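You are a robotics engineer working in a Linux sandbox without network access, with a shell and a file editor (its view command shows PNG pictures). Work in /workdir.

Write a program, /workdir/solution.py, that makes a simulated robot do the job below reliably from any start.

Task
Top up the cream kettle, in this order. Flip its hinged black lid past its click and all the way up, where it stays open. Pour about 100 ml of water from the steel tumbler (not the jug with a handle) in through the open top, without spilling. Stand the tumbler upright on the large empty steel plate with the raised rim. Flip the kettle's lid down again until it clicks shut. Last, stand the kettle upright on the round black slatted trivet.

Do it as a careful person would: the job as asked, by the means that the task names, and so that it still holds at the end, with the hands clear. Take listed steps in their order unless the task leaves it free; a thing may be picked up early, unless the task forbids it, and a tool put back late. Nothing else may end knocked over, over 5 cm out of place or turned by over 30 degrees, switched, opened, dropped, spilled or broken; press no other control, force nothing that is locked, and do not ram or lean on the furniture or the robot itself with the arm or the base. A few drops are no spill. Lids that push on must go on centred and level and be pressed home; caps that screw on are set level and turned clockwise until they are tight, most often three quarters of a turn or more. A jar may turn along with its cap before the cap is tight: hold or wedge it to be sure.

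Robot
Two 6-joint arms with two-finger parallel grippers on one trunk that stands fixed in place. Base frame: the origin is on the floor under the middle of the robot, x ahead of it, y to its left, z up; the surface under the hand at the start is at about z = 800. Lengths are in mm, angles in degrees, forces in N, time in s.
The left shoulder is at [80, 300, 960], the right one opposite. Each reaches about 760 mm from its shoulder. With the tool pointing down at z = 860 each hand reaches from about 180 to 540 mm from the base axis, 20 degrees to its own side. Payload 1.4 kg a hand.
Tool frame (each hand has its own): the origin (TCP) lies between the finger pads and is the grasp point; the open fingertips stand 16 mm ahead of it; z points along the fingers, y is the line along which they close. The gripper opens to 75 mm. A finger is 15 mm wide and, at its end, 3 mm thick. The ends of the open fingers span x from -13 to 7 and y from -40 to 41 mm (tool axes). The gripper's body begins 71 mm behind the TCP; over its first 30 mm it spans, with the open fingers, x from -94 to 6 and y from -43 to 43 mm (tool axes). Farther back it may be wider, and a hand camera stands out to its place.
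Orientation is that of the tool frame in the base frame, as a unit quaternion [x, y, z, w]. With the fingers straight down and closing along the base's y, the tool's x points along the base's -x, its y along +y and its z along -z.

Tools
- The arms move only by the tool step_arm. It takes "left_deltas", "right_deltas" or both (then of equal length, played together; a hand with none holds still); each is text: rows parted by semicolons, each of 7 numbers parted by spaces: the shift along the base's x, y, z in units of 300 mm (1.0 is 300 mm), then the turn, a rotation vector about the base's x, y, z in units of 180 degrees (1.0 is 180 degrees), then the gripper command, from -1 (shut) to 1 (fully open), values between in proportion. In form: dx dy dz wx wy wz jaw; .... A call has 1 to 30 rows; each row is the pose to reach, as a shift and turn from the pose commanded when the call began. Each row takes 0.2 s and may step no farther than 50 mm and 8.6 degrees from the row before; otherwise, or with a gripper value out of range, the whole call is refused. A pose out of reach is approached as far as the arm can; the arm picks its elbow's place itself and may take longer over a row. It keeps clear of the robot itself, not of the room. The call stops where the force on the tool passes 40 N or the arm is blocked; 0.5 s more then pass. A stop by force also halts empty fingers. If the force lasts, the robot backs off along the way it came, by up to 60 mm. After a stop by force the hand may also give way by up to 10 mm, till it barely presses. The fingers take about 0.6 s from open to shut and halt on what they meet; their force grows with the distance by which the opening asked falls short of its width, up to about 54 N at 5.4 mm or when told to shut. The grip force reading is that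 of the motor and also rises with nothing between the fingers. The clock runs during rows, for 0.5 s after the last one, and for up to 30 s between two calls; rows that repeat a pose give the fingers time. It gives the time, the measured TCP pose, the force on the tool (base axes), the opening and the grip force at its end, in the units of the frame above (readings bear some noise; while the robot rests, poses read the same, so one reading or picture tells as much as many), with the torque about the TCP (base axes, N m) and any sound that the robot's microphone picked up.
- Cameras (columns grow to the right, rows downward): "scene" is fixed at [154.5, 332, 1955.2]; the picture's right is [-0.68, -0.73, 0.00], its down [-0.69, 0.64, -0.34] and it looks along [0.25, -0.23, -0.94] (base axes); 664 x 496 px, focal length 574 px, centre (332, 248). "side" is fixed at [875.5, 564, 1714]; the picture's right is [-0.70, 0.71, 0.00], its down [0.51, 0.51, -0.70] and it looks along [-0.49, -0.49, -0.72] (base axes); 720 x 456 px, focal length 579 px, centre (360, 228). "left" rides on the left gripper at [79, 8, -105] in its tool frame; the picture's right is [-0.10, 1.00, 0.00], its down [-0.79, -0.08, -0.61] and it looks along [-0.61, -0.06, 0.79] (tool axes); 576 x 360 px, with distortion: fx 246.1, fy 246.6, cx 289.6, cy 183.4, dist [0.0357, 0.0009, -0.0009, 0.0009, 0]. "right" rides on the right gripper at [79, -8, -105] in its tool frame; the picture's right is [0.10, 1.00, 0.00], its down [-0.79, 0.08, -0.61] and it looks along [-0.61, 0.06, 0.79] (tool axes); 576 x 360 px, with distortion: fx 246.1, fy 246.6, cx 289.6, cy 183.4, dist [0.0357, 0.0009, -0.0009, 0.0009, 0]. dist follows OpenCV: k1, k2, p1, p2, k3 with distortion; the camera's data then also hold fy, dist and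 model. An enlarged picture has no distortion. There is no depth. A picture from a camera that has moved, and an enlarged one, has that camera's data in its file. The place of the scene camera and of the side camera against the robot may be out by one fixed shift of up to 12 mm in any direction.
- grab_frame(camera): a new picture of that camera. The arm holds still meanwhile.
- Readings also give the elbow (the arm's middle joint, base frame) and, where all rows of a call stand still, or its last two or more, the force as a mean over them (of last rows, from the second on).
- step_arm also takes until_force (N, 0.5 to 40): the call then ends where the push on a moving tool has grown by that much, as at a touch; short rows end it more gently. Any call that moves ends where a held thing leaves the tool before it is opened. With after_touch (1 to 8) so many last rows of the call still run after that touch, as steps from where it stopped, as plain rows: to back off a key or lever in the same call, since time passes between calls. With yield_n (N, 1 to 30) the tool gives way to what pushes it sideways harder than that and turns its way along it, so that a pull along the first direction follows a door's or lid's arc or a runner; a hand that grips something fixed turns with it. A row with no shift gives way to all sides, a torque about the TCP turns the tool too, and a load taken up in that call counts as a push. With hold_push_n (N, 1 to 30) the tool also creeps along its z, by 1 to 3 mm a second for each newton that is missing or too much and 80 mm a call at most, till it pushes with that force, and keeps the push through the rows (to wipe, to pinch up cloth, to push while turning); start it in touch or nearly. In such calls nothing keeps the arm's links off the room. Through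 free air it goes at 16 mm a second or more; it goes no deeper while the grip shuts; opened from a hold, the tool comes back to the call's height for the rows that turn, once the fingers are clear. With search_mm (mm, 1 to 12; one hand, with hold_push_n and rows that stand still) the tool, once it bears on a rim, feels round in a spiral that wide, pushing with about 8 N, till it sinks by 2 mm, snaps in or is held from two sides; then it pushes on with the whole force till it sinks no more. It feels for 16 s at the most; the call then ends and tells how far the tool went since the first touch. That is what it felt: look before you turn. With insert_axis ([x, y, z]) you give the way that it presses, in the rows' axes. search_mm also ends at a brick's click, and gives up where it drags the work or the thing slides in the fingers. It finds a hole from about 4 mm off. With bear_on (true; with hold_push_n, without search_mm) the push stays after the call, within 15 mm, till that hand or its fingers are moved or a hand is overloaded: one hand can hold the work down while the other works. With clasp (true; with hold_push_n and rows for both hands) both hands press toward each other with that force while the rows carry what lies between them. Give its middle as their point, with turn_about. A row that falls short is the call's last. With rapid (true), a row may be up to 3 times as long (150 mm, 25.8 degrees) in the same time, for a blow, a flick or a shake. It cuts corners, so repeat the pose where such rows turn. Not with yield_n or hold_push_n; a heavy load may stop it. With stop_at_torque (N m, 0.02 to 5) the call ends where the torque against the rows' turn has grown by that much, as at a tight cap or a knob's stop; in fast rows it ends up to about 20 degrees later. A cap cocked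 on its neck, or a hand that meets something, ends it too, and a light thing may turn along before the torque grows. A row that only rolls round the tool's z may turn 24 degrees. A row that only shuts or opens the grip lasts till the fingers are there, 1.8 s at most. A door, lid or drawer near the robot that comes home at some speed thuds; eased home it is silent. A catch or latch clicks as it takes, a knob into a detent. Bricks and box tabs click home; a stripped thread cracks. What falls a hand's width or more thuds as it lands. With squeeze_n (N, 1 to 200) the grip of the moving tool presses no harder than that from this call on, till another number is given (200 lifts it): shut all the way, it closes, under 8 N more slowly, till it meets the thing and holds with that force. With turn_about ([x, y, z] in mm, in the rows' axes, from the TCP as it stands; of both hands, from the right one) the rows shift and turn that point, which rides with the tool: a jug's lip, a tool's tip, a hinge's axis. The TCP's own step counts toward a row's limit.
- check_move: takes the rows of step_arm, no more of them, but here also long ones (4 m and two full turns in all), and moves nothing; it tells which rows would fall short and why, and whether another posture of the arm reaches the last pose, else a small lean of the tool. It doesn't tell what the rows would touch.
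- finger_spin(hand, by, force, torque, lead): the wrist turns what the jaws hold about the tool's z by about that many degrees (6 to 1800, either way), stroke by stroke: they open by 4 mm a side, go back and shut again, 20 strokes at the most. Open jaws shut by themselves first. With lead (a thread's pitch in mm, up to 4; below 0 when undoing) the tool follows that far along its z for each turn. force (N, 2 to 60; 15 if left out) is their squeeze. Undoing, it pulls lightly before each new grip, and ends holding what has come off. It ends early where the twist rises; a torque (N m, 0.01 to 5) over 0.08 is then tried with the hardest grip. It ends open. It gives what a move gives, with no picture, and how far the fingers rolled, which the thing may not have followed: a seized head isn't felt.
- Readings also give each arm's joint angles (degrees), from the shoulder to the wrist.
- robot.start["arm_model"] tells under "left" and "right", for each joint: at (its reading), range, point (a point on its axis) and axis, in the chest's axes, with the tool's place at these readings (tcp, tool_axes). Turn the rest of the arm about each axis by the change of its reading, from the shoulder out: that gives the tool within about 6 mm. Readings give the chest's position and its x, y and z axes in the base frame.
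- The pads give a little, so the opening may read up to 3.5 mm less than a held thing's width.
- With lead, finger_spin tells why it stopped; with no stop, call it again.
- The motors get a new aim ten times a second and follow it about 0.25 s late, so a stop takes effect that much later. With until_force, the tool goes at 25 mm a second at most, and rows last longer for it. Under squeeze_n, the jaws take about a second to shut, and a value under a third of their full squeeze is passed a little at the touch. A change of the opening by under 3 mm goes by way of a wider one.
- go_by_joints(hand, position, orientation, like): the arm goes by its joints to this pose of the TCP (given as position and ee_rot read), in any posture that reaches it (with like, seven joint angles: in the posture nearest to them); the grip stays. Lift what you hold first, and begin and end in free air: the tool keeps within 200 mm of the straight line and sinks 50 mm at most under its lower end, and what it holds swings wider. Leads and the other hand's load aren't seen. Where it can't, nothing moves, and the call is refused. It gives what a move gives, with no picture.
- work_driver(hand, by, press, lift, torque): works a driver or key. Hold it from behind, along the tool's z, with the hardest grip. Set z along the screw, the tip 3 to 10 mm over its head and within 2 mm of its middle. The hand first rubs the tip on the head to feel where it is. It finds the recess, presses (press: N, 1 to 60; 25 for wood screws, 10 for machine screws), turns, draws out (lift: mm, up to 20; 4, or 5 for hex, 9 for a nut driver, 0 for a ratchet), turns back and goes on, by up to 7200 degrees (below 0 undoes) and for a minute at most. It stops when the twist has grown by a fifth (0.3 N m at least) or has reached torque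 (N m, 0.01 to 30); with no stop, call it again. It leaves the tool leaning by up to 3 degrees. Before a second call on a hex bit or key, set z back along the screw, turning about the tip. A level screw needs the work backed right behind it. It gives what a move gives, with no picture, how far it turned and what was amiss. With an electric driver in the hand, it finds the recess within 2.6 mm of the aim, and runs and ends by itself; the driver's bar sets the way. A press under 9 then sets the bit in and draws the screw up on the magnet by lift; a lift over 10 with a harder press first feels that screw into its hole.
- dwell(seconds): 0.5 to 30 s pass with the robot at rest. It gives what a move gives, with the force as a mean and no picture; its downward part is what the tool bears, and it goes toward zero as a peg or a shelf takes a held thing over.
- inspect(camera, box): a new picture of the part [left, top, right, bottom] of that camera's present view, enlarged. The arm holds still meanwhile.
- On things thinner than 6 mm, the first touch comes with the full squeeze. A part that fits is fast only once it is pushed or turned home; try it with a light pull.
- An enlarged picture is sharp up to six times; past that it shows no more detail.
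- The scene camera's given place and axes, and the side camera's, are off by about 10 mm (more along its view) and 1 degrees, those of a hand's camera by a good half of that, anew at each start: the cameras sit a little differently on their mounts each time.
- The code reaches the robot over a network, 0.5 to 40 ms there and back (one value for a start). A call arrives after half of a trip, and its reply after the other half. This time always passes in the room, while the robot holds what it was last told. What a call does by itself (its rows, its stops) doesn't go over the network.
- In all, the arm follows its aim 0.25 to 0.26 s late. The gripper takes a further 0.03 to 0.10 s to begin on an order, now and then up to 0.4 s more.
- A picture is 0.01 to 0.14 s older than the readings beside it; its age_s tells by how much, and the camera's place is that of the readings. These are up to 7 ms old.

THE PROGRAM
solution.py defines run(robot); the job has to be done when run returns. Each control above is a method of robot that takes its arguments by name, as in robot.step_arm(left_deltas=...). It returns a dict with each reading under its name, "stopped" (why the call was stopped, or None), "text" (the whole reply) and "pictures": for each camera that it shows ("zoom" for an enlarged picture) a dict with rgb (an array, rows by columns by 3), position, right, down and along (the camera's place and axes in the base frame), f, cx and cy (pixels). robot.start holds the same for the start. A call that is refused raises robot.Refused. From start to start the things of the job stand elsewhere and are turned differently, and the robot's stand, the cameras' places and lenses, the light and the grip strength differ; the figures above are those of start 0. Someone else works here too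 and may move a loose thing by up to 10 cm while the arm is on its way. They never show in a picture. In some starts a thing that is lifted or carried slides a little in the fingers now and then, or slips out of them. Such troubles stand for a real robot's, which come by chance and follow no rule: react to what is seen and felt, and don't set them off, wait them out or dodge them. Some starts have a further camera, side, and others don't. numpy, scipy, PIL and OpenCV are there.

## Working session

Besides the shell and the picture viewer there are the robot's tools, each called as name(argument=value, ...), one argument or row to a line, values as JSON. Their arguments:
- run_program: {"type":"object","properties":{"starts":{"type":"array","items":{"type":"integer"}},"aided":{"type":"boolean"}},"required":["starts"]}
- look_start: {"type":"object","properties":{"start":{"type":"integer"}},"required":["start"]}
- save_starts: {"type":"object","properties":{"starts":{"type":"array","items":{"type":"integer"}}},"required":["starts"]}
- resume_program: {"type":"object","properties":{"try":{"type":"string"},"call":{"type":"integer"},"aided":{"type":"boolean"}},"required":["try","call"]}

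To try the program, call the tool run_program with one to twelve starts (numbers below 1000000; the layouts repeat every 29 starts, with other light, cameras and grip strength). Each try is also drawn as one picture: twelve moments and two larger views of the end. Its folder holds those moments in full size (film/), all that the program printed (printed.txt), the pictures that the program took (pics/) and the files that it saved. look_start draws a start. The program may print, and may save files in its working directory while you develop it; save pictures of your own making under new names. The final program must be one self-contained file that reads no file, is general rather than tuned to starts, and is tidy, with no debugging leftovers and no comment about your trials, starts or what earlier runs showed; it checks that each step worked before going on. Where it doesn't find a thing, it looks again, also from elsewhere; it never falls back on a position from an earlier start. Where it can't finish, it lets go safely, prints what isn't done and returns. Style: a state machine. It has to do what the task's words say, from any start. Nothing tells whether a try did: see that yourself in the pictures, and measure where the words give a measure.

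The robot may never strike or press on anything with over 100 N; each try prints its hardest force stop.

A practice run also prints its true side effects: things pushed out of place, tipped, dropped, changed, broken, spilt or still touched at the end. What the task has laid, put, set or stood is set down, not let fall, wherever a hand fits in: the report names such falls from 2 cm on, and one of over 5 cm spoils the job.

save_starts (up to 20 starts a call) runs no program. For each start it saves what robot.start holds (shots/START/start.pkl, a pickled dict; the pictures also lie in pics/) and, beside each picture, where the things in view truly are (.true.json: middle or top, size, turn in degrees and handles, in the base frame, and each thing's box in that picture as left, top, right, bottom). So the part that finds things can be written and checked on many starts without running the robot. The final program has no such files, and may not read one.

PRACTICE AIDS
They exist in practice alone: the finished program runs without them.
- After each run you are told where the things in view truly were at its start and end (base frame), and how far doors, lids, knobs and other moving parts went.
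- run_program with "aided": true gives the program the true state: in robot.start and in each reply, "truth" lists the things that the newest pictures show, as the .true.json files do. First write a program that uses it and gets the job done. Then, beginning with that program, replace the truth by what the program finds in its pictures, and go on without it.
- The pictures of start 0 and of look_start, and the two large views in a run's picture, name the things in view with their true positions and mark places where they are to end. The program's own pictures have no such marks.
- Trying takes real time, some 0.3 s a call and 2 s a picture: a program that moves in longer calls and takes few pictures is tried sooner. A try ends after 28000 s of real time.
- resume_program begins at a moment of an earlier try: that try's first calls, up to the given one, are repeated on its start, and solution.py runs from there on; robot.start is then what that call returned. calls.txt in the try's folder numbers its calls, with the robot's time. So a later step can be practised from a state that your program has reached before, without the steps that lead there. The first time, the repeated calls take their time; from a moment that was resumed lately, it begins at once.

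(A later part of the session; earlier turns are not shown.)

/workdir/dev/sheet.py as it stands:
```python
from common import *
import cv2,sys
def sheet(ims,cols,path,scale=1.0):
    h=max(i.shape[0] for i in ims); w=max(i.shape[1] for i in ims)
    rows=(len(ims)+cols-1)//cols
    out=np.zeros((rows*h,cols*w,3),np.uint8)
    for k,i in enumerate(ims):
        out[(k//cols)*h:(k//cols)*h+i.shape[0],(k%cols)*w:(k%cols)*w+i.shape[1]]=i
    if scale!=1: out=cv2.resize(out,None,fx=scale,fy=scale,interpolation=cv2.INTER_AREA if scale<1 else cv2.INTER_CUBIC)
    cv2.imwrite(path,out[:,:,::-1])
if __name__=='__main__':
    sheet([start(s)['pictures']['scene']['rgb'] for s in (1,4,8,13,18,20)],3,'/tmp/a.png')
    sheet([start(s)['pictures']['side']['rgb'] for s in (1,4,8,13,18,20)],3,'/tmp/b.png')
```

```bash
cd /workdir; dev/lg 035 "sight|TROUBLE|see_load|water|pitch|pour " 150
```

```text
## 035_start1
[38 81s] sight right kettle [-0.9 0.9 -1.9] [77.1]
[54 109s] water 65.0 0.99 163.75
[54 109s] pitch 33
[57 116s] sight left tumbler [ 1.9 1.2 -3.1] [71.9]
[64 127s] see_load tumbler [578. 69.2 837.2 -23.6 3.4] slide 4.06 sup 0.77 gap 9.7 TRUE [575. 68. 832. 29. 2.]
[64 127s] pour (np.float64(-4.238202560112015), np.float64(-154.23820256011203), 22, 18) 38
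[67 134s] see_load tumbler [ 711. -29.2 1043.1 -7.8 32.4] slide 6.8 sup 0.78 gap 9.2 TRUE [ 683. -40. 1010. 52. 29.]
[74 149s] see_load tumbler [536.3 338.6 830.3 2.9 4.5] slide 5.66 sup 0.69 gap 9.2 TRUE [545. 329. 827. 56. 6.]
[84 162s] water 37.0 0.8 80.99
[91 170s] sight right kettle [-0.9 -0.9 -1.5] [75.6]
[111 209s] sight right kettle [-0.9 1.1 -1.4] [84.1]
[130 243s] sight right kettle [ 0.6 -3. -3.1] [79.]
## 035_start10
[38 84s] sight right kettle [0.9 0.2 0.5] [71.]
[54 112s] water 65.0 1.0 163.75
[54 112s] pitch 39
[57 118s] sight left tumbler [-2.4 2.3 0.1] [69.2]
[63 129s] TROUBLE the left arm was stopped: stopped in row 8 (left hand): the held thing left the tool; the commanded pose is now the measured one
[73 137s] water 65.0 0.99 163.75
[73 137s] pitch 39
[76 143s] sight left tumbler [-2.1 2.3 -0.3] [75.3]
[83 153s] see_load tumbler [511.8 199.6 835.8 -13.2 3.1] slide 2.49 sup 0.65 gap 10.4 TRUE [509. 197. 832. -54. 3.]
[83 153s] pour (np.float64(-0.5054436946873473), np.float64(-150.50544369468736), 22, 5) 20
[86 160s] see_load tumbler [ 709.3 17.8 1046.6 -4.1 33.7] slide 4.59 sup 0.83 gap 10.4 TRUE [ 679. 8. 1016. -45. 31.]
[93 175s] see_load tumbler [577.2 347.8 845.6 5. 2.6] slide 5.9 sup 0.63 gap 8.4 TRUE [578. 340. 846. -33. 2.]
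[103 188s] water 34.0 0.98 73.0
[110 196s] sight right kettle [1.5 0.4 0.8] [76.2]
[130 235s] sight right kettle [-0.7 0.1 0.6] [77.9]
[149 268s] sight right kettle [-0.2 0.3 0.1] [81.9]
[169 304s] sight right kettle [ 2.7 -1.7 -0.5] [70.4]
## 035_start20
[38 99s] sight right kettle [2. 0.2 1.7] [86.9]
[56 131s] sight right kettle [2.5 0.3 1.7] [87.4]
[75 165s] sight right kettle [ 5.6 1.1 -4.7] [63.1]
[99 233s] sight right kettle [ 2.1 -0.8 2. ] [72.6]
[117 276s] sight right kettle [ 2.4 -0.2 1.5] [84.9]
[135 302s] water 65.0 0.99 163.75
[135 302s] pitch 39
[138 319s] sight left tumbler [-0.7 2.3 -2.2] [78.6]
[146 330s] see_load tumbler [660. 71.8 822.1 -20.6 5.6] slide 6.02 sup 0.78 gap 8.5 TRUE [ 655. 66. 818. -109. 5.]
[146 330s] pour (np.float64(-9.019481353525457), np.float64(-159.01948135352546), 22, 18) 17
[149 335s] see_load tumbler [ 666.7 -64.3 1049.4 -12.7 32. ] slide 6.2 sup 0.73 gap 8.5 TRUE [ 635. -69. 1018. -94. 32.]
[156 350s] see_load tumbler [578.1 259.1 851.2 -4. 2. ] slide 6.38 sup 0.66 gap 8.1 TRUE [573. 255. 849. -93. 1.]
[166 364s] water 29.0 0.79 60.05
[173 371s] sight right kettle [1.2 0.2 0.5] [41.6]
[173 371s] TROUBLE the kettle is not where it was
[181 384s] sight right kettle [ 1.2 -0.2 0.7] [41.7]
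[181 384s] TROUBLE the kettle is not where it was
[189 397s] sight right kettle [1.4 0.4 0.8] [36.1]
[189 397s] TROUBLE the kettle is not where it was
[197 410s] sight right kettle [1.9 0.1 1.2] [41.1]
[197 410s] TROUBLE the kettle is not where it was
[205 423s] sight right kettle [1.2 0.4 0.7] [37.8]
[205 423s] TROUBLE the kettle is not where it was
[213 436s] sight right kettle [2.3 0.2 1. ] [38.9]
[213 436s] TROUBLE the kettle is not where it was
[223 457s] sight right kettle [ 1.5 -0. 0.4] [40.3]
[223 457s] TROUBLE the kettle is not where it was
[231 470s] sight right kettle [1.7 0.3 0.8] [42.]
[231 470s] TROUBLE the kettle is not where it was
[239 482s] sight right kettle [ 1.3 -0. 0.3] [39.2]
[239 482s] TROUBLE the kettle is not where it was
[247 495s] sight right kettle [ 1.1 -0. 0.8] [43.4]
[247 495s] TROUBLE the kettle is not where it was
[257 516s] sight right kettle [ 1.3 -0.3 0.5] [39.6]
[257 516s] TROUBLE the kettle is not where it was
## 035_start27
[38 93s] sight right kettle [1.6 0.2 0.9] [81.6]
[56 143s] sight right kettle [1.4 0.4 0.9] [78.5]
[74 194s] sight right kettle [1.7 0.5 0.8] [71.1]
[92 220s] sight right kettle [2.2 0.4 0.8] [84.5]
[108 246s] water 63.5 1.0 158.93
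[108 246s] pitch 45
[111 253s] sight left tumbler [ 2.9 0.3 -1.9] [86.4]
[118 262s] see_load tumbler [515.5 124. 836.3 -21.7 1.8] slide 1.51 sup 0.79 gap 8.5 TRUE [515. 124. 836. 53. 1.]
[118 262s] pour (np.float64(-20.019139305601023), np.float64(-170.01913930560102), 22, 5) 13
[121 270s] see_load tumbler [ 626.4 -68.9 1035.8 -23.8 32. ] slide 1.61 sup 0.85 gap 8.5 TRUE [ 598. -75. 1005. 59. 32.]
[128 285s] see_load tumbler [562.6 335. 847.3 3.2 4.4] slide 4.13 sup 0.7 gap 8.5 TRUE [564. 333. 849. 79. 1.]
[140 299s] water 27.0 0.98 55.0
[147 306s] sight right kettle [ 2.8 1. -0.8] [67.4]
[167 343s] sight right kettle [1.8 0.4 0.7] [84.]
[186 376s] sight right kettle [ 3.4 -0.2 -0.9] [66.]
## 035_start5
[38 97s] sight right kettle [6.4 0.3 6.8] [77.8]
[56 141s] sight right kettle [6.2 1.1 7.1] [82.9]
[72 168s] water 65.0 0.99 163.75
[72 168s] pitch 39
[75 174s] sight left tumbler [-0.2 1.7 -1.1] [73.8]
[82 184s] see_load tumbler [497.9 70.5 834.2 -28.2 3.7] slide 3.01 sup 0.68 gap 9.9 TRUE [497. 68. 833. -20. 2.]
[82 184s] pour (np.float64(-21.60972677660864), np.float64(-156.60972677660862), 22, 18) 19
[85 192s] see_load tumbler [ 645.8 -80.8 1043.3 -25.8 31.8] slide 3.09 sup 0.85 gap 9.9 TRUE [ 617. -93. 1013. -19. 32.]
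[92 208s] see_load tumbler [500.8 310. 841.2 0.8 1.8] slide 3.17 sup 0.65 gap 9.4 TRUE [503. 304. 842. 9. 2.]
[102 221s] water 28.0 0.88 57.52
[109 228s] sight right kettle [2.2 1.6 4.5] [43.2]
[109 228s] TROUBLE the kettle is not where it was
[117 240s] sight right kettle [2.1 1.9 4.5] [48.]
[137 278s] sight right kettle [5.6 0.1 6.9] [77.8]
[156 311s] sight right kettle [16.5 -1.2 2.3] [55.9]
## 035_start8
[38 97s] sight right kettle [-1.1 -0.3 -1.8] [81.6]
[57 155s] sight right kettle [-1.2 -0.7 -0.4] [83.8]
[75 206s] sight right kettle [-0. -0. -1.6] [65.4]
[93 232s] sight right kettle [-2.3 -0.4 0.1] [86.]
[109 259s] water 65.0 0.99 163.75
[109 259s] pitch 45
[112 265s] sight left tumbler [ 3. -4.9 0.7] [89.]
[119 276s] see_load tumbler [518.8 115.1 837.8 -22.2 1.3] slide 0.68 sup 0.8 gap 9.6 TRUE [ 517. 114. 838. -100. 1.]
[119 276s] pour (np.float64(-21.32352700856223), np.float64(-156.32352700856222), 22, 18) 11
[120 279s] TROUBLE the left arm was stopped: stopped in row 9 (left hand): the held thing left the tool; the commanded pose is now the measured one
[132 287s] water 65.0 0.94 163.75
[132 287s] pitch 45
[135 295s] sight left tumbler [ 3.5 -5.2 0.9] [84.6]
[142 305s] see_load tumbler [558.8 150. 832.7 -17. 4.3] slide 4.35 sup 0.82 gap 8.8 TRUE [556. 147. 828. -78. 4.]
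[142 305s] pour (np.float64(-11.313921023856281), np.float64(-161.31392102385627), 22, 5) 12
[145 310s] see_load tumbler [ 599.8 -58.8 1036. -15. 30.3] slide 4.16 sup 0.76 gap 8.8 TRUE [ 574. -69. 1013. -73. 30.]
[152 326s] see_load tumbler [467.6 321.9 848.8 3.2 0.4] slide 4.2 sup 0.74 gap 8.4 TRUE [466. 322. 850. -58. 1.]
[162 338s] water 30.0 0.91 62.61
[169 345s] sight right kettle [-1.4 -2.8 -0.8] [69.1]
[189 382s] sight right kettle [-1.6 -0.5 -0.2] [90.8]
[208 415s] sight right kettle [ 0.5 -5.3 -3.1] [75.]
[237 469s] sight right kettle [-1.9 -3.5 -0.2] [64.7]
[255 497s] sight right kettle [-1. -3.8 -3.1] [65.5]
[275 536s] sight right kettle [-4.4 -3.9 -2.3] [70.8]
[293 564s] sight right kettle [ 0.5 -3.3 -5.7] [60.9]
```

```bash
cd /workdir; ls runs/035_start20 | grep -i sight | head -20; cat dev/show.py; cat dev/prelude.py
```

```text
f038_sight0.png
f056_sight0.png
f075_sight0.png
f099_sight0.png
f117_sight0.png
f138_sight0.png
f173_sight0.png
f181_sight0.png
f189_sight0.png
f197_sight0.png
f205_sight0.png
f213_sight0.png
f223_sight0.png
f231_sight0.png
f239_sight0.png
f247_sight0.png
f257_sight0.png
import sys,glob,cv2
from sheet import sheet
# show.py RUN cols scale pattern...
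run=sorted(glob.glob(f'/workdir/runs/{sys.argv[1]}'))
fs=[f for r in run for p in sys.argv[4:] for f in sorted(glob.glob(f'{r}/{p}'))]
print(*[f.split('/')[-1] for f in fs])
sheet([cv2.imread(f)[:,:,::-1] for f in fs],int(sys.argv[2]),'/tmp/a.png',float(sys.argv[3]))
import pickle as _pickle, time as _time
np.set_printoptions(precision=1, suppress=True, linewidth=200)
_LOG = open("log.txt", "w")
_STATE = dict(n=0, truth={}, time=0, rec=[])
_NAMES = {"tumbler": "steel tumbler", "plate": "rimmed steel plate"}
def note(*a):
    print(f"[{_STATE['n']} {_STATE['time']:.0f}s]", *[round(float(x), 2) if isinstance(x, (float, np.floating)) else x for x in a], file=_LOG, flush=True)
def note_move(arm, r):
    extra = {k: v for k, v in r.items() if k.split('_', 1)[-1] not in ('position', 'ee_rot', 'force', 'mean force', 'torque', 'finger_gap', 'gripper_force', 'joint angles', 'elbow') and not k.startswith('chest') and 'joints allow' not in k and k not in ('text', 'truth', 'pictures', 'time') and v is not None}
    p = arm.pose
    note("   mv", arm.name[0], p.p, "e", p.p - arm.aim.p, turn_of(p.R @ arm.aim.R.T), "F", np.array(r[arm.name + "_force"]), "gap", arm.gap, "w", arm.load.weight if arm.load else "", *(["!!", extra] if extra else []))
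    w = arm.load.weight if arm.load else 0
    _pickle.dump((arm.name, arm.solve(arm.command), arm.q, arm.joints(arm.aim), arm.lean, arm.sag(arm.q, 1.0) if arm.load else np.zeros(6), w), open("moves.pkl", "ab"))
def _true(name):
    T = _STATE["truth"]
    if _NAMES.get(name, name) not in T: return None
    t = T[_NAMES.get(name, name)]
    if name == "kettle" and "kettle lid" in T:
        l = T["kettle lid"]; yaw = t["yaw"]
        c = np.mean([np.array(p) - q * heading(yaw) for p, q in ((l["pivot"], 60.7), (t["handles"][0], 124.2), (t["centre"], 30.2))], 0)
        if abs(l["now"]) < 0.5 and l.get("handles"):
            K = np.array([[60.7, -0.1, 199.0], [124.2, -0.2, 113.0], [-13.9, -0.1, 222.0], [2.2, 0.5, 199.0], [60.6, 149.7, 199.0], [60.8, -149.9, 199.0]])
            P = np.array([l['pivot'], t['handles'][0], l['handles'][0], l['centre'], np.array(l['pivot']) + 150 * np.array(l['axis']), np.array(l['pivot']) - 150 * np.array(l['axis'])], float)
            c = P.mean(0) - Rotation.align_vectors(P - P.mean(0), K - K.mean(0))[0].as_matrix() @ K.mean(0)
        return np.array([c[0], c[1], t["foot_top_z"][0], yaw, t["tilt"], l["now"]])
    return np.array([*t["centre"][:2], t["foot_top_z"][0], t["yaw"], t["tilt"]])
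def note_pose(tag, name, pose, *a):
    note(tag, name, np.array([*pose.p, pose.yaw, pose.tilt]), *a, "TRUE", _true(name))
class _Robot:
    def __init__(s, r):
        s._r = r; s.start = r.start; s.Refused = r.Refused; s._keep("start", {}, r.start)
    def _keep(s, n, kw, r):
        if r.get("truth"):
            t = r["truth"]; _STATE["truth"].update({x["name"]: x for x in (t["things"] if isinstance(t, dict) else t)})
        _STATE["time"] = r.get("time", _STATE["time"])
        _pickle.dump((_STATE["n"], n, kw, {k: v for k, v in r.items() if k != "pictures"}), open("replies.pkl", "ab"))
    def __getattr__(s, n):
        def f(**kw):
            _STATE["n"] += 1; r = getattr(s._r, n)(**kw); s._keep(n, kw, r); return r
        return f
def note_fit(tag, terms):
    for k, (v, m, c) in enumerate(terms):
        im = (255 * (v.rgb / 255.) ** 0.7).astype(np.uint8)
        for u, w in Outline(v, m, 1000, c).uv: im[int(round(w)), int(round(u))] = (0, 255, 0)
        cv2.imwrite(f"f{_STATE['n']:03d}_{tag}{k}.png", im[:, :, ::-1])
_run = run
def run(robot):
    t = _time.process_time()
    try: _run(_Robot(robot))
    finally: note("END cpu", _time.process_time() - t)
```

```bash
cd /workdir; cat src/c_shapes.py src/d_vision.py
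```

```text
# ---------------------------------------------------------------- shapes

# The kettle's frame stands on its axis, with x toward the handle and the hinge.
HINGE = np.array([61.7, 0.0, 199.0])
KNOB = np.array([-13.2, 0.0, 222.5])
TOP_BAR = np.array([103.5, 0.0, 179.5])
CENTRE_OF_MASS = np.array([19.0, 0.0, 80.0])
MOUTH = 196.0
LID_OPEN = 82.0
TUMBLER_HEIGHT = 96.0
LIP_RADIUS = 38.0
PLATE_FLOOR = 5.0
TRIVET_TOP = 18.0
TRIVET_FEET = (22.5, 112.5, 202.5, 292.5)
TRIVET_FOOT_RADIUS = 83.0


def kettle_radius(z):
    return np.interp(z, (16.4, 35, 110, 193), (78.6, 77.6, 69.2, 59.2))


def kettle_body(spout):
    wall = [(kettle_radius(z), z) for z in (16.4, 35, 110, 150, 165, 178, 187, 193, MOUTH)]
    rings = circles([(70, 0)] + wall + [(55.7, MOUTH), (57.2, 184), (0, 149)], 72)
    aside = 180 - np.abs(np.degrees(np.arctan2(rings[..., 1], rings[..., 0])))
    bulge = spout * np.exp(-(aside / 18) ** 2) * np.clip((rings[..., 2] - 149) / 47, 0, 1) ** 2
    rings[..., :2] += unit(rings[..., :2]) * bulge[..., None]
    return skin(rings, (1, 8))


def kettle_window():
    corners = np.array([(x, 0.5 - kettle_radius(z), z) for x, z in ((-14.3, 45), (14.3, 45), (14.3, 146), (-14.3, 146))])
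    return skin(np.array([corners, 0 * corners + corners.mean(0)]), (0,))


def kettle_lid():
    dome = circles([(0, 191.3), (52, 191.3), (52, 197), (59, 197), (58, 201), (40, 205.3), (20, 208.5), (0, 209.3)])
    dome[..., 0] = np.maximum(dome[..., 0], -42.2)
    knob = circles([(5, 205), (5, 218.2), (10.4, 218.7), (12.3, 221.2), (12.3, 223.3), (9.4, 226.3), (0, 227.2)], 24)
    return skin(dome) + skin(knob + KNOB[0] * X)


def trivet_slat(y):
    half = np.sqrt(81 ** 2 - y ** 2)
    return box((-half, y - 4, 13.3), (half, y + 4, 17.3))


def stand_shape():
    a, b = 224.4, 92.3
    return (box((-78.9, -432.8, 795.9), (163.3, 432.8, 858.1))
            + skin(circles([(43.6, 858.1), (43.6, 862.6), (25.5, 862.6), (25.5, 1500)], 24) - 46 * X, (1,))
            + prism([(a, -b), (a, b), (b, a), (-b, a), (-a, b), (-a, -b), (-b, -a), (b, -a)], 0, 45)
            + skin(circles([(84.1, 130), (84.1, 795.9)], 32)))


def finger_shape():
    sections = [(16, -3.9, 5.6, 0.2, 2.7), (12, -8.4, 6.2, 0.1, 3.4), (0, -18.6, 5.9, 0.2, 5.5),
                (-15, -32.5, 6.6, 1.2, 8.5), (-30, -46.2, 6.3, 2.1, 15.3), (-50, -72, 6.1, 3, 23.8),
                (-66, -94, 5, 4, 24.8)]
    rings = np.array([[(x0, y0, z), (x0, y1, z), (x1, y1, z), (x1, y0, z)] for z, x0, x1, y0, y1 in sections])
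    return np.concatenate([0 * rings[:1] + rings[0].mean(0), rings])


def fingers(gap):
    rings = finger_shape() + gap / 2 * Y
    return skin(rings) + skin(rings[:, ::-1] * (1, -1, 1))


def lid_pose(angle):
    return Pose().turned(angle * Y, HINGE)


def kettle_shape(lid):
    return SHAPES["kettle"] + LID.placed(lid_pose(lid))


HANDLE = skin(tube(rounded([(57, 177), (101, 182), (121, 165), (122.6, 113), (126, 60), (105, 42), (72, 37)]), 11.5))
SWITCH = box((97.4, -12, 19), (125.7, 12, 26)).placed(Pose(R=rot(-60.2 * Z)))
LID = kettle_lid()
PALM = box((-95, -75, -100), (7, 75, -56))
STAND = stand_shape()
TRIVET_RING = skin(circles([(80.9, 11.3), (90, 11.3), (90, 16.3), (80.9, 16.3), (80.9, 11.3)], 64))
SHAPES = {
    "kettle": kettle_body(21.3) + kettle_window() + HANDLE + SWITCH,
    "tumbler": skin(circles([(0, 0), (24, 0), (27, 4), (35.5, 91), (39, 95.3), (37.5, TUMBLER_HEIGHT),
                             (35.1, 95), (26, 4), (0, 3)]), (6,)),
    "plate": skin(circles([(96, 0), (105.3, 18), (108.3, 21.6), (104.3, 21), (93.7, 4), (0, 4)], 64), (4,)),
    "trivet": TRIVET_RING + joined(trivet_slat(20.3 * k) for k in range(-3, 4)),
}


# ---------------------------------------------------------------- outlines in pictures

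class View:
    """A picture, the pose of its camera, and balls (x, y, z, radius) that may hide things in it."""

    def __init__(self, picture, balls=()):
        axes = np.array([picture["right"], picture["down"], picture["along"]], float).T
        self.pose = Pose(picture["position"], Rotation.from_matrix(axes).as_matrix())
        self.f = np.array([picture["f"], picture.get("fy", picture["f"])], float)
        self.centre = np.array([picture["cx"], picture["cy"]], float) - 0.5
        self.balls = np.reshape(balls, (-1, 4))
        self.rgb = np.ascontiguousarray(picture["rgb"], np.uint8)
        if "dist" in picture:
            lens = np.array([[self.f[0], 0, self.centre[0]], [0, self.f[1], self.centre[1]], [0, 0, 1]])
            self.rgb = cv2.undistort(self.rgb, lens, np.array(picture["dist"], float))
        self.size = np.array(self.rgb.shape[1::-1])
        self.tone = cv2.GaussianBlur(np.sqrt(self.rgb.astype(np.float32) + 4), (0, 0), 0.8)
        self.slope = np.dstack([cv2.Sobel(self.tone, -1, 1, 0, scale=0.125),
                                cv2.Sobel(self.tone, -1, 0, 1, scale=0.125)])
        self.grain = 0.06 + 2.5 * float(np.median(np.abs(self.slope[::4, ::4])))

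    def from_pose(self, pose):
        other = copy.copy(self)
        other.pose = pose
        return other

    def unhidden(self):
        other = copy.copy(self)
        other.balls = self.balls[:0]
        return other

    def depth(self, points):
        return (points - self.pose.p) @ self.pose.R[:, 2]

    def scale(self, point):
        """Pixels to the millimetre at a point."""
        return self.f[0] / np.maximum(self.depth(point), 30.0)

    def project(self, points):
        local = (points - self.pose.p) @ self.pose.R
        return local[..., :2] / np.maximum(local[..., 2:], 5.0) * self.f + self.centre

    def shows(self, points, border=4):
        uv = self.project(points)
        return np.all((uv > border) & (uv < self.size - 1 - border), -1) & (self.depth(points) > 20)

    def edge_field(self, blur):
        """Edge strength times cos and sin of twice the edge's direction: clutter averages to zero."""
        gx, gy = self.slope[..., :3], self.slope[..., 3:]
        power = (gx * gx + gy * gy).mean(2, keepdims=True)
        field = np.dstack([(gx * gx - gy * gy).mean(2), (2 * gx * gy).mean(2)]) / (power + self.grain ** 2)
        return cv2.GaussianBlur(field, (0, 0), blur)


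def sample(image, uv):
    """Values of an image at a two-dimensional array of pixel places; zero outside it."""
    return cv2.remap(image, np.clip(uv, -99, 9999).astype(np.float32), None, cv2.INTER_LINEAR)


def behind_balls(points, eye, balls):
    """Which points a ball hides from the eye."""
    rays, far = unit(points - eye), length(points - eye)
    centres = balls[:, :3] - eye
    along = rays @ centres.T
    crossed = length(centres) ** 2 - along ** 2 < balls[:, 3] ** 2
    return np.any(crossed & (along > balls[:, 3]) & (along < far[:, None] + balls[:, 3]), 1)


def cross2(a, b):
    return a[..., 0] * b[..., 1] - a[..., 1] * b[..., 0]


class Outline:
    """Evenly spread points on the visible silhouettes and creases of a mesh."""

    def __init__(self, view, mesh, count=400, cover=None, border=4):
        whole = mesh if cover is None else mesh + cover
        uv, depth = view.project(whole.points), view.depth(whole.points)
        corner = uv[whole.quads]
        front = cross2(corner[:, 2] - corner[:, 0], corner[:, 3] - corner[:, 1]) < 0
        ends = mesh.ends[mesh.marked | (front[mesh.sides[:, 0]] != front[mesh.sides[:, 1]])]
        ends = ends[depth[ends].min(1) > 20]
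        spans = length(np.diff(np.clip(uv[ends], -view.size, 2 * view.size), axis=1)[:, 0])
        total = np.concatenate([[0.0], np.cumsum(spans)])
        places = (np.arange(count if total[-1] > 0 else 0) + 0.5) * total[-1] / count
        edge = np.searchsorted(total, places) - 1
        self.ends, self.share = ends[edge], ((places - total[edge]) / spans[edge])[:, None]
        self.points = self.on(mesh)
        self.uv = view.project(self.points)
        self.tangent = unit(uv[self.ends[:, 1]] - uv[self.ends[:, 0]])
        self.keep(view.shows(self.points, border) & ~behind_balls(self.points, view.pose.p, view.balls))
        self.keep(~self._covered(view, self.points, whole.quads, uv, depth))

    def __len__(self):
        return len(self.ends)

    @property
    def normal(self):
        return self.tangent[:, ::-1] * (1, -1)

    def keep(self, chosen):
        self.ends, self.share, self.points = self.ends[chosen], self.share[chosen], self.points[chosen]
        self.uv, self.tangent = self.uv[chosen], self.tangent[chosen]

    def on(self, mesh):
        """The same points on another placement of the mesh."""
        return (1 - self.share) * mesh.points[self.ends[:, 0]] + self.share * mesh.points[self.ends[:, 1]]

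    @staticmethod
    def _covered(view, points, quads, uv, depth):
        faces = np.vstack([quads[:, :3], quads[:, (0, 2, 3)]])
        faces = faces[depth[faces].min(1) > 5]
        low, high, at = uv[faces].min(1), uv[faces].max(1), view.project(points)
        i, j = np.nonzero((at[:, :1] >= low[:, 0]) & (at[:, :1] <= high[:, 0])
                          & (at[:, 1:] >= low[:, 1]) & (at[:, 1:] <= high[:, 1]))
        spokes = uv[faces[j]] - at[i, None]
        areas = cross2(np.roll(spokes, -1, 1), np.roll(spokes, -2, 1))
        inside = np.all(areas > 0, 1) | np.all(areas < 0, 1)
        i, j, areas = i[inside], j[inside], areas[inside]
        surface = areas.sum(1) / (areas / depth[faces[j]]).sum(1)
        return np.isin(np.arange(len(points)), i[surface < view.depth(points)[i] - 1.5])

    def agreement(self, field, uv):
        """Mean edge support for each set of pixel places of these points."""
        nx, ny = self.normal.T
        wanted = np.stack([nx * nx - ny * ny, 2 * nx * ny], -1).astype(np.float32)
        return np.einsum("cpk,pk->c", sample(field, uv), wanted) / len(self)

    def match(self, view, reach):
        """For each point the offset in pixels to the likeliest edge across it, and its strength."""
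        steps = np.arange(-int(2 * reach) - 2, int(2 * reach) + 3)
        line = self.uv[:, None] + steps[:, None] * self.normal[:, None]
        slope = np.mean([sample(view.slope, line + k * self.tangent[:, None]) for k in (-1.5, 0, 1.5)], 0)
        slope = slope.reshape(len(self), len(steps), 2, 3)
        across = np.sqrt((np.einsum("psdc,pd->psc", slope, self.normal) ** 2).mean(2))
        along = np.sqrt((np.einsum("psdc,pd->psc", slope, self.tangent) ** 2).mean(2))
        before, here, after = across[:, :-2], across[:, 1:-1], across[:, 2:]
        clean = np.maximum(here - 1.5 * along[:, 1:-1], 0) * ((here >= before) & (here > after))
        strength = clean ** 2 / (clean ** 2 + view.grain ** 2)
        merit = strength * clean ** 0.3 * np.exp(-0.5 * (steps[1:-1] / reach) ** 2)
        best = np.arange(len(self)), merit.argmax(1)
        nudge = 0.5 * (after - before)[best] / np.maximum((2 * here - before - after)[best], 1e-6)
        return steps[1:-1][best[1]] + np.clip(nudge, -0.5, 0.5), strength[best]


def fit(scene, start, spread, reaches, prior=None, count=400):
    """Fit parameters so that outlines lie on edges.

    scene(parameters) lists (view, mesh, cover) triples; prior and spread tell what is known
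    beforehand; reaches are the search widths of the rounds, in mm. Gives the parameters and for
    each triple the share of its outline that lies on an edge.
    """
    x, spread = np.array(start, float), np.array(spread, float)
    prior = x.copy() if prior is None else np.array(prior, float)
    for reach in reaches:
        terms = scene(x)
        nudged = [scene(x + 0.01 * step) for step in np.eye(len(x))]
        rows, misses, trust, widths, owner = [], [], [], [], []
        for k, (view, mesh, cover) in enumerate(terms):
            line = Outline(view, mesh, count, cover)
            if len(line) < 8:
                continue
            width = max(reach * float(np.median(view.scale(line.points))), 1.2)
            miss, strength = line.match(view, width)
            moved = np.array([n[k][0].project(line.on(n[k][1])) - line.uv for n in nudged])
            rows.append((moved * line.normal).sum(2).T / 0.01)
            misses.append(miss)
            trust.append(strength)
            widths.append(np.full(len(line), width))
            owner.append(np.full(len(line), k))
        if not rows:
            return x, np.zeros(len(terms))
        rows, misses, trust, widths, owner = map(np.concatenate, (rows, misses, trust, widths, owner))
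        step = np.zeros(len(x))
        for slack in (1.0, 0.7, 0.5, 0.4, 0.3, 0.3):
            weight = trust / (1 + ((misses - rows @ step) / (slack * widths)) ** 2) / widths ** 2
            step = np.linalg.solve((rows.T * weight) @ rows + np.diag(spread ** -2.0),
                                   rows.T @ (weight * misses) + (prior - x) / spread ** 2)
        x = x + step
    hits = trust * (np.abs(misses - rows @ step) < widths)
    return x, np.array([hits[owner == k].sum() / max((owner == k).sum(), 1) for k in range(len(terms))])


def best_shift(terms, half):
    """The shift of some meshes, up to so many mm each way, that best lays them on the edges."""
    step = half / 10
    shifts = np.array(list(product(np.arange(-10, 11) * step, repeat=3)))
    scores = -0.02 * length(shifts) / half
    for view, mesh, cover in terms:
        line = Outline(view, mesh, 300, cover)
        if len(line) > 20:
            field = view.edge_field(max(0.5 * step * float(np.median(view.scale(line.points))), 1.0))
            scores += line.agreement(field, view.project(line.points + shifts[:, None]))
    return shifts[scores.argmax()]


def aim_error(view, mesh, cover, pixels):
    """The turn of a camera that best slides an outline onto the edges in its picture."""
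    line = Outline(view, mesh, 500, cover)
    if len(line) < 20:
        return np.zeros(3)
    shifts = grid(pixels, pixels / 24)[:, :2]
    best = shifts[line.agreement(view.edge_field(max(pixels / 24, 1.0)), line.uv + shifts[:, None]).argmax()]
    seen, expected = (unit(view.pose.R @ np.append((line.uv.mean(0) + shift - view.centre) / view.f, 1))
                      for shift in (best, 0))
    return np.degrees(np.cross(seen, expected))
```

```bash
cd /workdir/dev; ./py show.py '035_start20' 2 1.0 'f173_sight0.png' 'f117_sight0.png' ; cp /tmp/a.png /tmp/b.png; ./py show.py '035_start5' 2 1.0 'f109_sight0.png' 'f156_sight0.png'
```

```text
f173_sight0.png f117_sight0.png
f109_sight0.png f156_sight0.png
```

View /tmp/b.png

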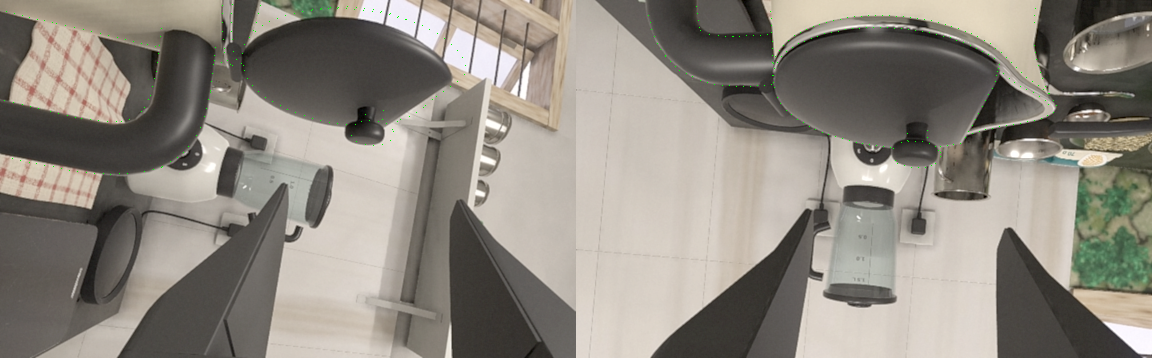

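View /tmp/a.png

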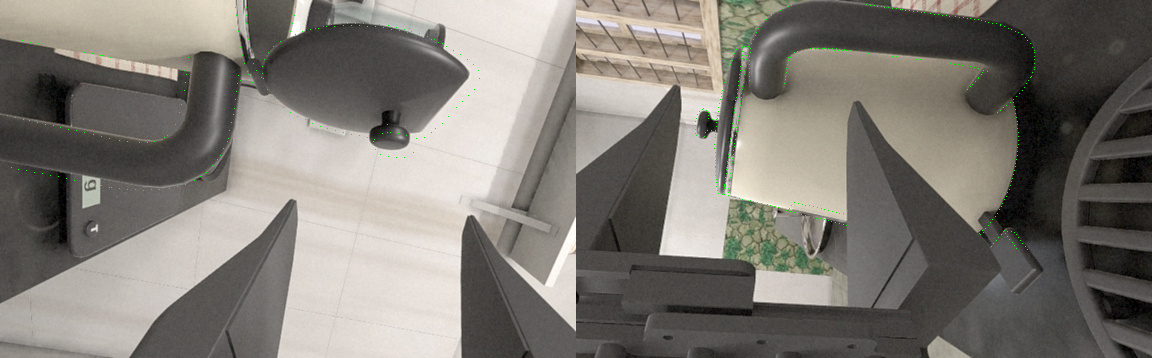

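```bash
cd /workdir; dev/lg 035_start20 "measure kettle|sight|offsets|survey" 170 | sed -n '1,3p;20,34p'; dev/lg 035_start5 "measure kettle|sight|offsets|camera|survey|mount" 170
```

```text
## 035_start20
[0 0s] ===== survey
[12 14s] measure kettle [ 573.9 -157.7 800. 102.5 0. ] lid 0.0 sup 0.76 share 1.0 TRUE [ 571.8 -157.4 800. 102. 0. -0. ]
[93 197s] measure kettle [ 571. -114.9 800. -141.9 0. ] lid 0.0 sup 0.85 share 1.0 TRUE [ 569.7 -116.3 800. -142. 0. -0. ]
[98 233s] measure kettle [ 571.1 -114.9 800. -142. 0. ] lid 0.0 sup 0.93 share 0.66 TRUE [ 569.7 -116.3 800. -142. 0. -0. ]
[99 233s] sight right kettle [ 2.1 -0.8 2. ] [72.6]
[111 254s] measure kettle [ 569.4 -113.4 800. -84. 0. ] lid 0.0 sup 0.84 share 1.0 TRUE [ 569.1 -114.4 800. -84. 0. -0. ]
[116 276s] measure kettle [ 569.5 -113.4 800. -84. 0. ] lid 0.0 sup 0.88 share 0.78 TRUE [ 569.1 -114.4 800. -84. 0. -0. ]
[117 276s] sight right kettle [ 2.4 -0.2 1.5] [84.9]
[129 302s] measure kettle [ 570.4 -113.5 800. -84.7 0. ] lid 82.0 sup 0.74 share 1.0 TRUE [ 569.4 -114.6 800. -85. 0. 81.9]
[131 302s] measure kettle [ 570.4 -113.6 800. -84.7 0. ] lid 82.0 sup 0.73 share 1.0 TRUE [ 569.4 -114.6 800. -85. 0. 81.9]
[138 319s] sight left tumbler [-0.7 2.3 -2.2] [78.6]
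[148 335s] measure kettle [ 570.3 -113.7 800. -84.7 0. ] lid 82.0 sup 0.74 share 0.83 TRUE [ 569.4 -114.6 800. -85. 0. 81.9]
[167 364s] measure kettle [ 570.3 -113.5 800. -84.7 0. ] lid 82.0 sup 0.75 share 1.0 TRUE [ 569.4 -114.6 800. -85. 0. 81.9]
[172 371s] measure kettle [ 570.3 -113.5 800. -84.7 0. ] lid 82.0 sup 0.74 share 1.0 TRUE [ 569.4 -114.6 800. -85. 0. 81.9]
[173 371s] sight right kettle [1.2 0.2 0.5] [41.6]
[175 377s] measure kettle [ 570.3 -113.5 800. -84.7 0. ] lid 82.0 sup 0.76 share 1.0 TRUE [ 569.4 -114.6 800. -85. 0. 81.9]
[180 384s] measure kettle [ 570.3 -113.5 800. -84.6 0. ] lid 82.0 sup 0.74 share 1.0 TRUE [ 569.4 -114.6 800. -85. 0. 81.9]
## 035_start5
[0 0s] ===== survey
[6 10s] mount [ 11. 4.2 -14.1 -0.3 -0.1 0.2] [94.8 83. ]
[10 14s] mount [ 3.9 1.3 -5.5 0.3 -0.3 -0. ] [97.1 94.3]
[12 14s] measure kettle [ 555.8 -127.8 800. 172.7 0. ] lid 0.0 sup 0.75 share 1.0 TRUE [ 551.1 -127.8 800. 172. 0. -0. ]
[15 14s] survey [-11.3 0.5 -15.2 0. 0. 0.3] [85.1 78.6 91.5 87.3 93.5]
[17 31s] camera left [ 2.9 4.7 -5.9 0.8 3. 0.3] [65.7]
[19 35s] camera left [ 2.9 7. 0.3 1.8 1.9 -0.1] [60.4]
[21 39s] camera left [ 5.8 3.9 -5.7 3. 1.8 0.3] [65.1]
[23 43s] measure kettle [ 552.9 -127.8 800. 172.8 0. ] lid 0.0 sup 0.83 share 1.0 TRUE [ 551.1 -127.8 800. 172. 0. -0. ]
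[23 43s] offsets left [ 1. 1.2 -0.9 2.6 0.5 0.8 1. -0.8 0.4] rest [0.3 0.6 0.2 0.9 1.6 1.7]
[25 49s] camera right [-6. -6.9 4. 1.3 -0.8 -2.1] [60.6]
[27 53s] camera right [ 5.3 2.5 -5.1 3. -3.5 -1.8] [51.6]
[29 57s] camera right [ 5.1 2.4 -6.4 2.7 -4.4 -1.2] [40.4]
[31 60s] measure kettle [ 552.8 -127.9 800. 172.8 0. ] lid 0.0 sup 0.81 share 1.0 TRUE [ 551.1 -127.8 800. 172. 0. -0. ]
[31 60s] offsets right [ 0.3 -1. -0.3 -2.2 0.2 3.4 -0.4 -1.4 0.1] rest [0.6 0.8 0.9 7.2 0.9 5.6]
[32 60s] measure kettle [ 552.8 -127.9 800. 172.8 0. ] lid 0.0 sup 0.8 share 1.0 TRUE [ 551.1 -127.8 800. 172. 0. -0. ]
[37 97s] measure kettle [ 552.8 -127.9 800. 172.8 0. ] lid 0.0 sup 0.86 share 0.83 TRUE [ 551.1 -127.8 800. 172. 0. -0. ]
[38 97s] sight right kettle [6.4 0.3 6.8] [77.8]
[50 118s] measure kettle [ 549.3 -131.6 800. -106.3 0. ] lid 0.0 sup 0.85 share 1.0 TRUE [ 548.1 -132.8 800. -106. 0. -0. ]
[55 141s] measure kettle [ 549.3 -131.7 800. -106.3 0. ] lid 0.0 sup 0.86 share 0.98 TRUE [ 548.1 -132.8 800. -106. 0. -0. ]
[56 141s] sight right kettle [6.2 1.1 7.1] [82.9]
[68 168s] measure kettle [ 549.6 -134.8 800. -109.1 0. ] lid 82.0 sup 0.74 share 1.0 TRUE [ 548.7 -135.5 800. -109. 0. 82. ]
[75 174s] sight left tumbler [-0.2 1.7 -1.1] [73.8]
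[84 192s] measure kettle [ 549.6 -134.9 800. -109.1 0. ] lid 82.0 sup 0.77 share 0.96 TRUE [ 548.7 -135.5 800. -109. 0. 82. ]
[103 221s] measure kettle [ 549.6 -134.7 800. -109.1 0. ] lid 82.0 sup 0.75 share 1.0 TRUE [ 548.7 -135.5 800. -109. 0. 81.9]
[108 228s] measure kettle [ 549.6 -134.8 800. -109. 0. ] lid 82.0 sup 0.76 share 0.99 TRUE [ 548.7 -135.5 800. -109. 0. 81.9]
[109 228s] sight right kettle [2.2 1.6 4.5] [43.2]
[111 234s] measure kettle [ 549.6 -134.8 800. -109.1 0. ] lid 82.0 sup 0.74 share 1.0 TRUE [ 548.7 -135.5 800. -109. 0. 81.9]
[116 240s] measure kettle [ 549.6 -134.7 800. -109. 0. ] lid 82.0 sup 0.77 share 0.99 TRUE [ 548.7 -135.5 800. -109. 0. 81.9]
[117 240s] sight right kettle [2.1 1.9 4.5] [48.]
[130 267s] measure kettle [ 549.7 -134.5 800. -109.3 0. ] lid 0.0 sup 0.83 share 1.0 TRUE [ 548.7 -135.9 800. -109. 0. -0. ]
[136 278s] measure kettle [ 549.8 -134.6 800. -109.4 0. ] lid 0.0 sup 0.84 share 0.92 TRUE [ 548.7 -135.9 800. -109. 0. -0. ]
[137 278s] sight right kettle [5.6 0.1 6.9] [77.8]
[149 298s] measure kettle [ 551. -139.7 800. -76.5 0. ] lid 0.0 sup 0.85 share 1.0 TRUE [ 550.6 -141.2 800. -76. 0. -0. ]
[155 311s] measure kettle [ 551. -139.7 800. -76.4 0. ] lid 0.0 sup 0.86 share 0.96 TRUE [ 550.6 -141.2 800. -76. 0. -0. ]
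[156 311s] sight right kettle [16.5 -1.2 2.3] [55.9]
[162 320s] measure kettle [ 555.5 -138.9 800. -71.1 0. ] lid 0.0 sup 0.82 share 0.81 TRUE [ 554.9 -140.5 800. -71. 0. -0. ]
[167 331s] measure kettle [ 480.7 -326.3 818. -80.3 0. ] lid 0.0 sup 0.9 share 0.86 TRUE [ 480.1 -327.5 818. -80. 0. -0. ]
[172 340s] measure kettle [ 482.9 -325.1 818. -83.2 0. ] lid 0.0 sup 0.88 share 0.86 TRUE [ 482.5 -325.7 818. -83. 0. -0. ]
[179 353s] measure kettle [ 482.7 -325.2 818. -83.2 0. ] lid 0.0 sup 0.87 share 1.0 TRUE [ 482.1 -325.8 818. -83. 0. -0. ]
```

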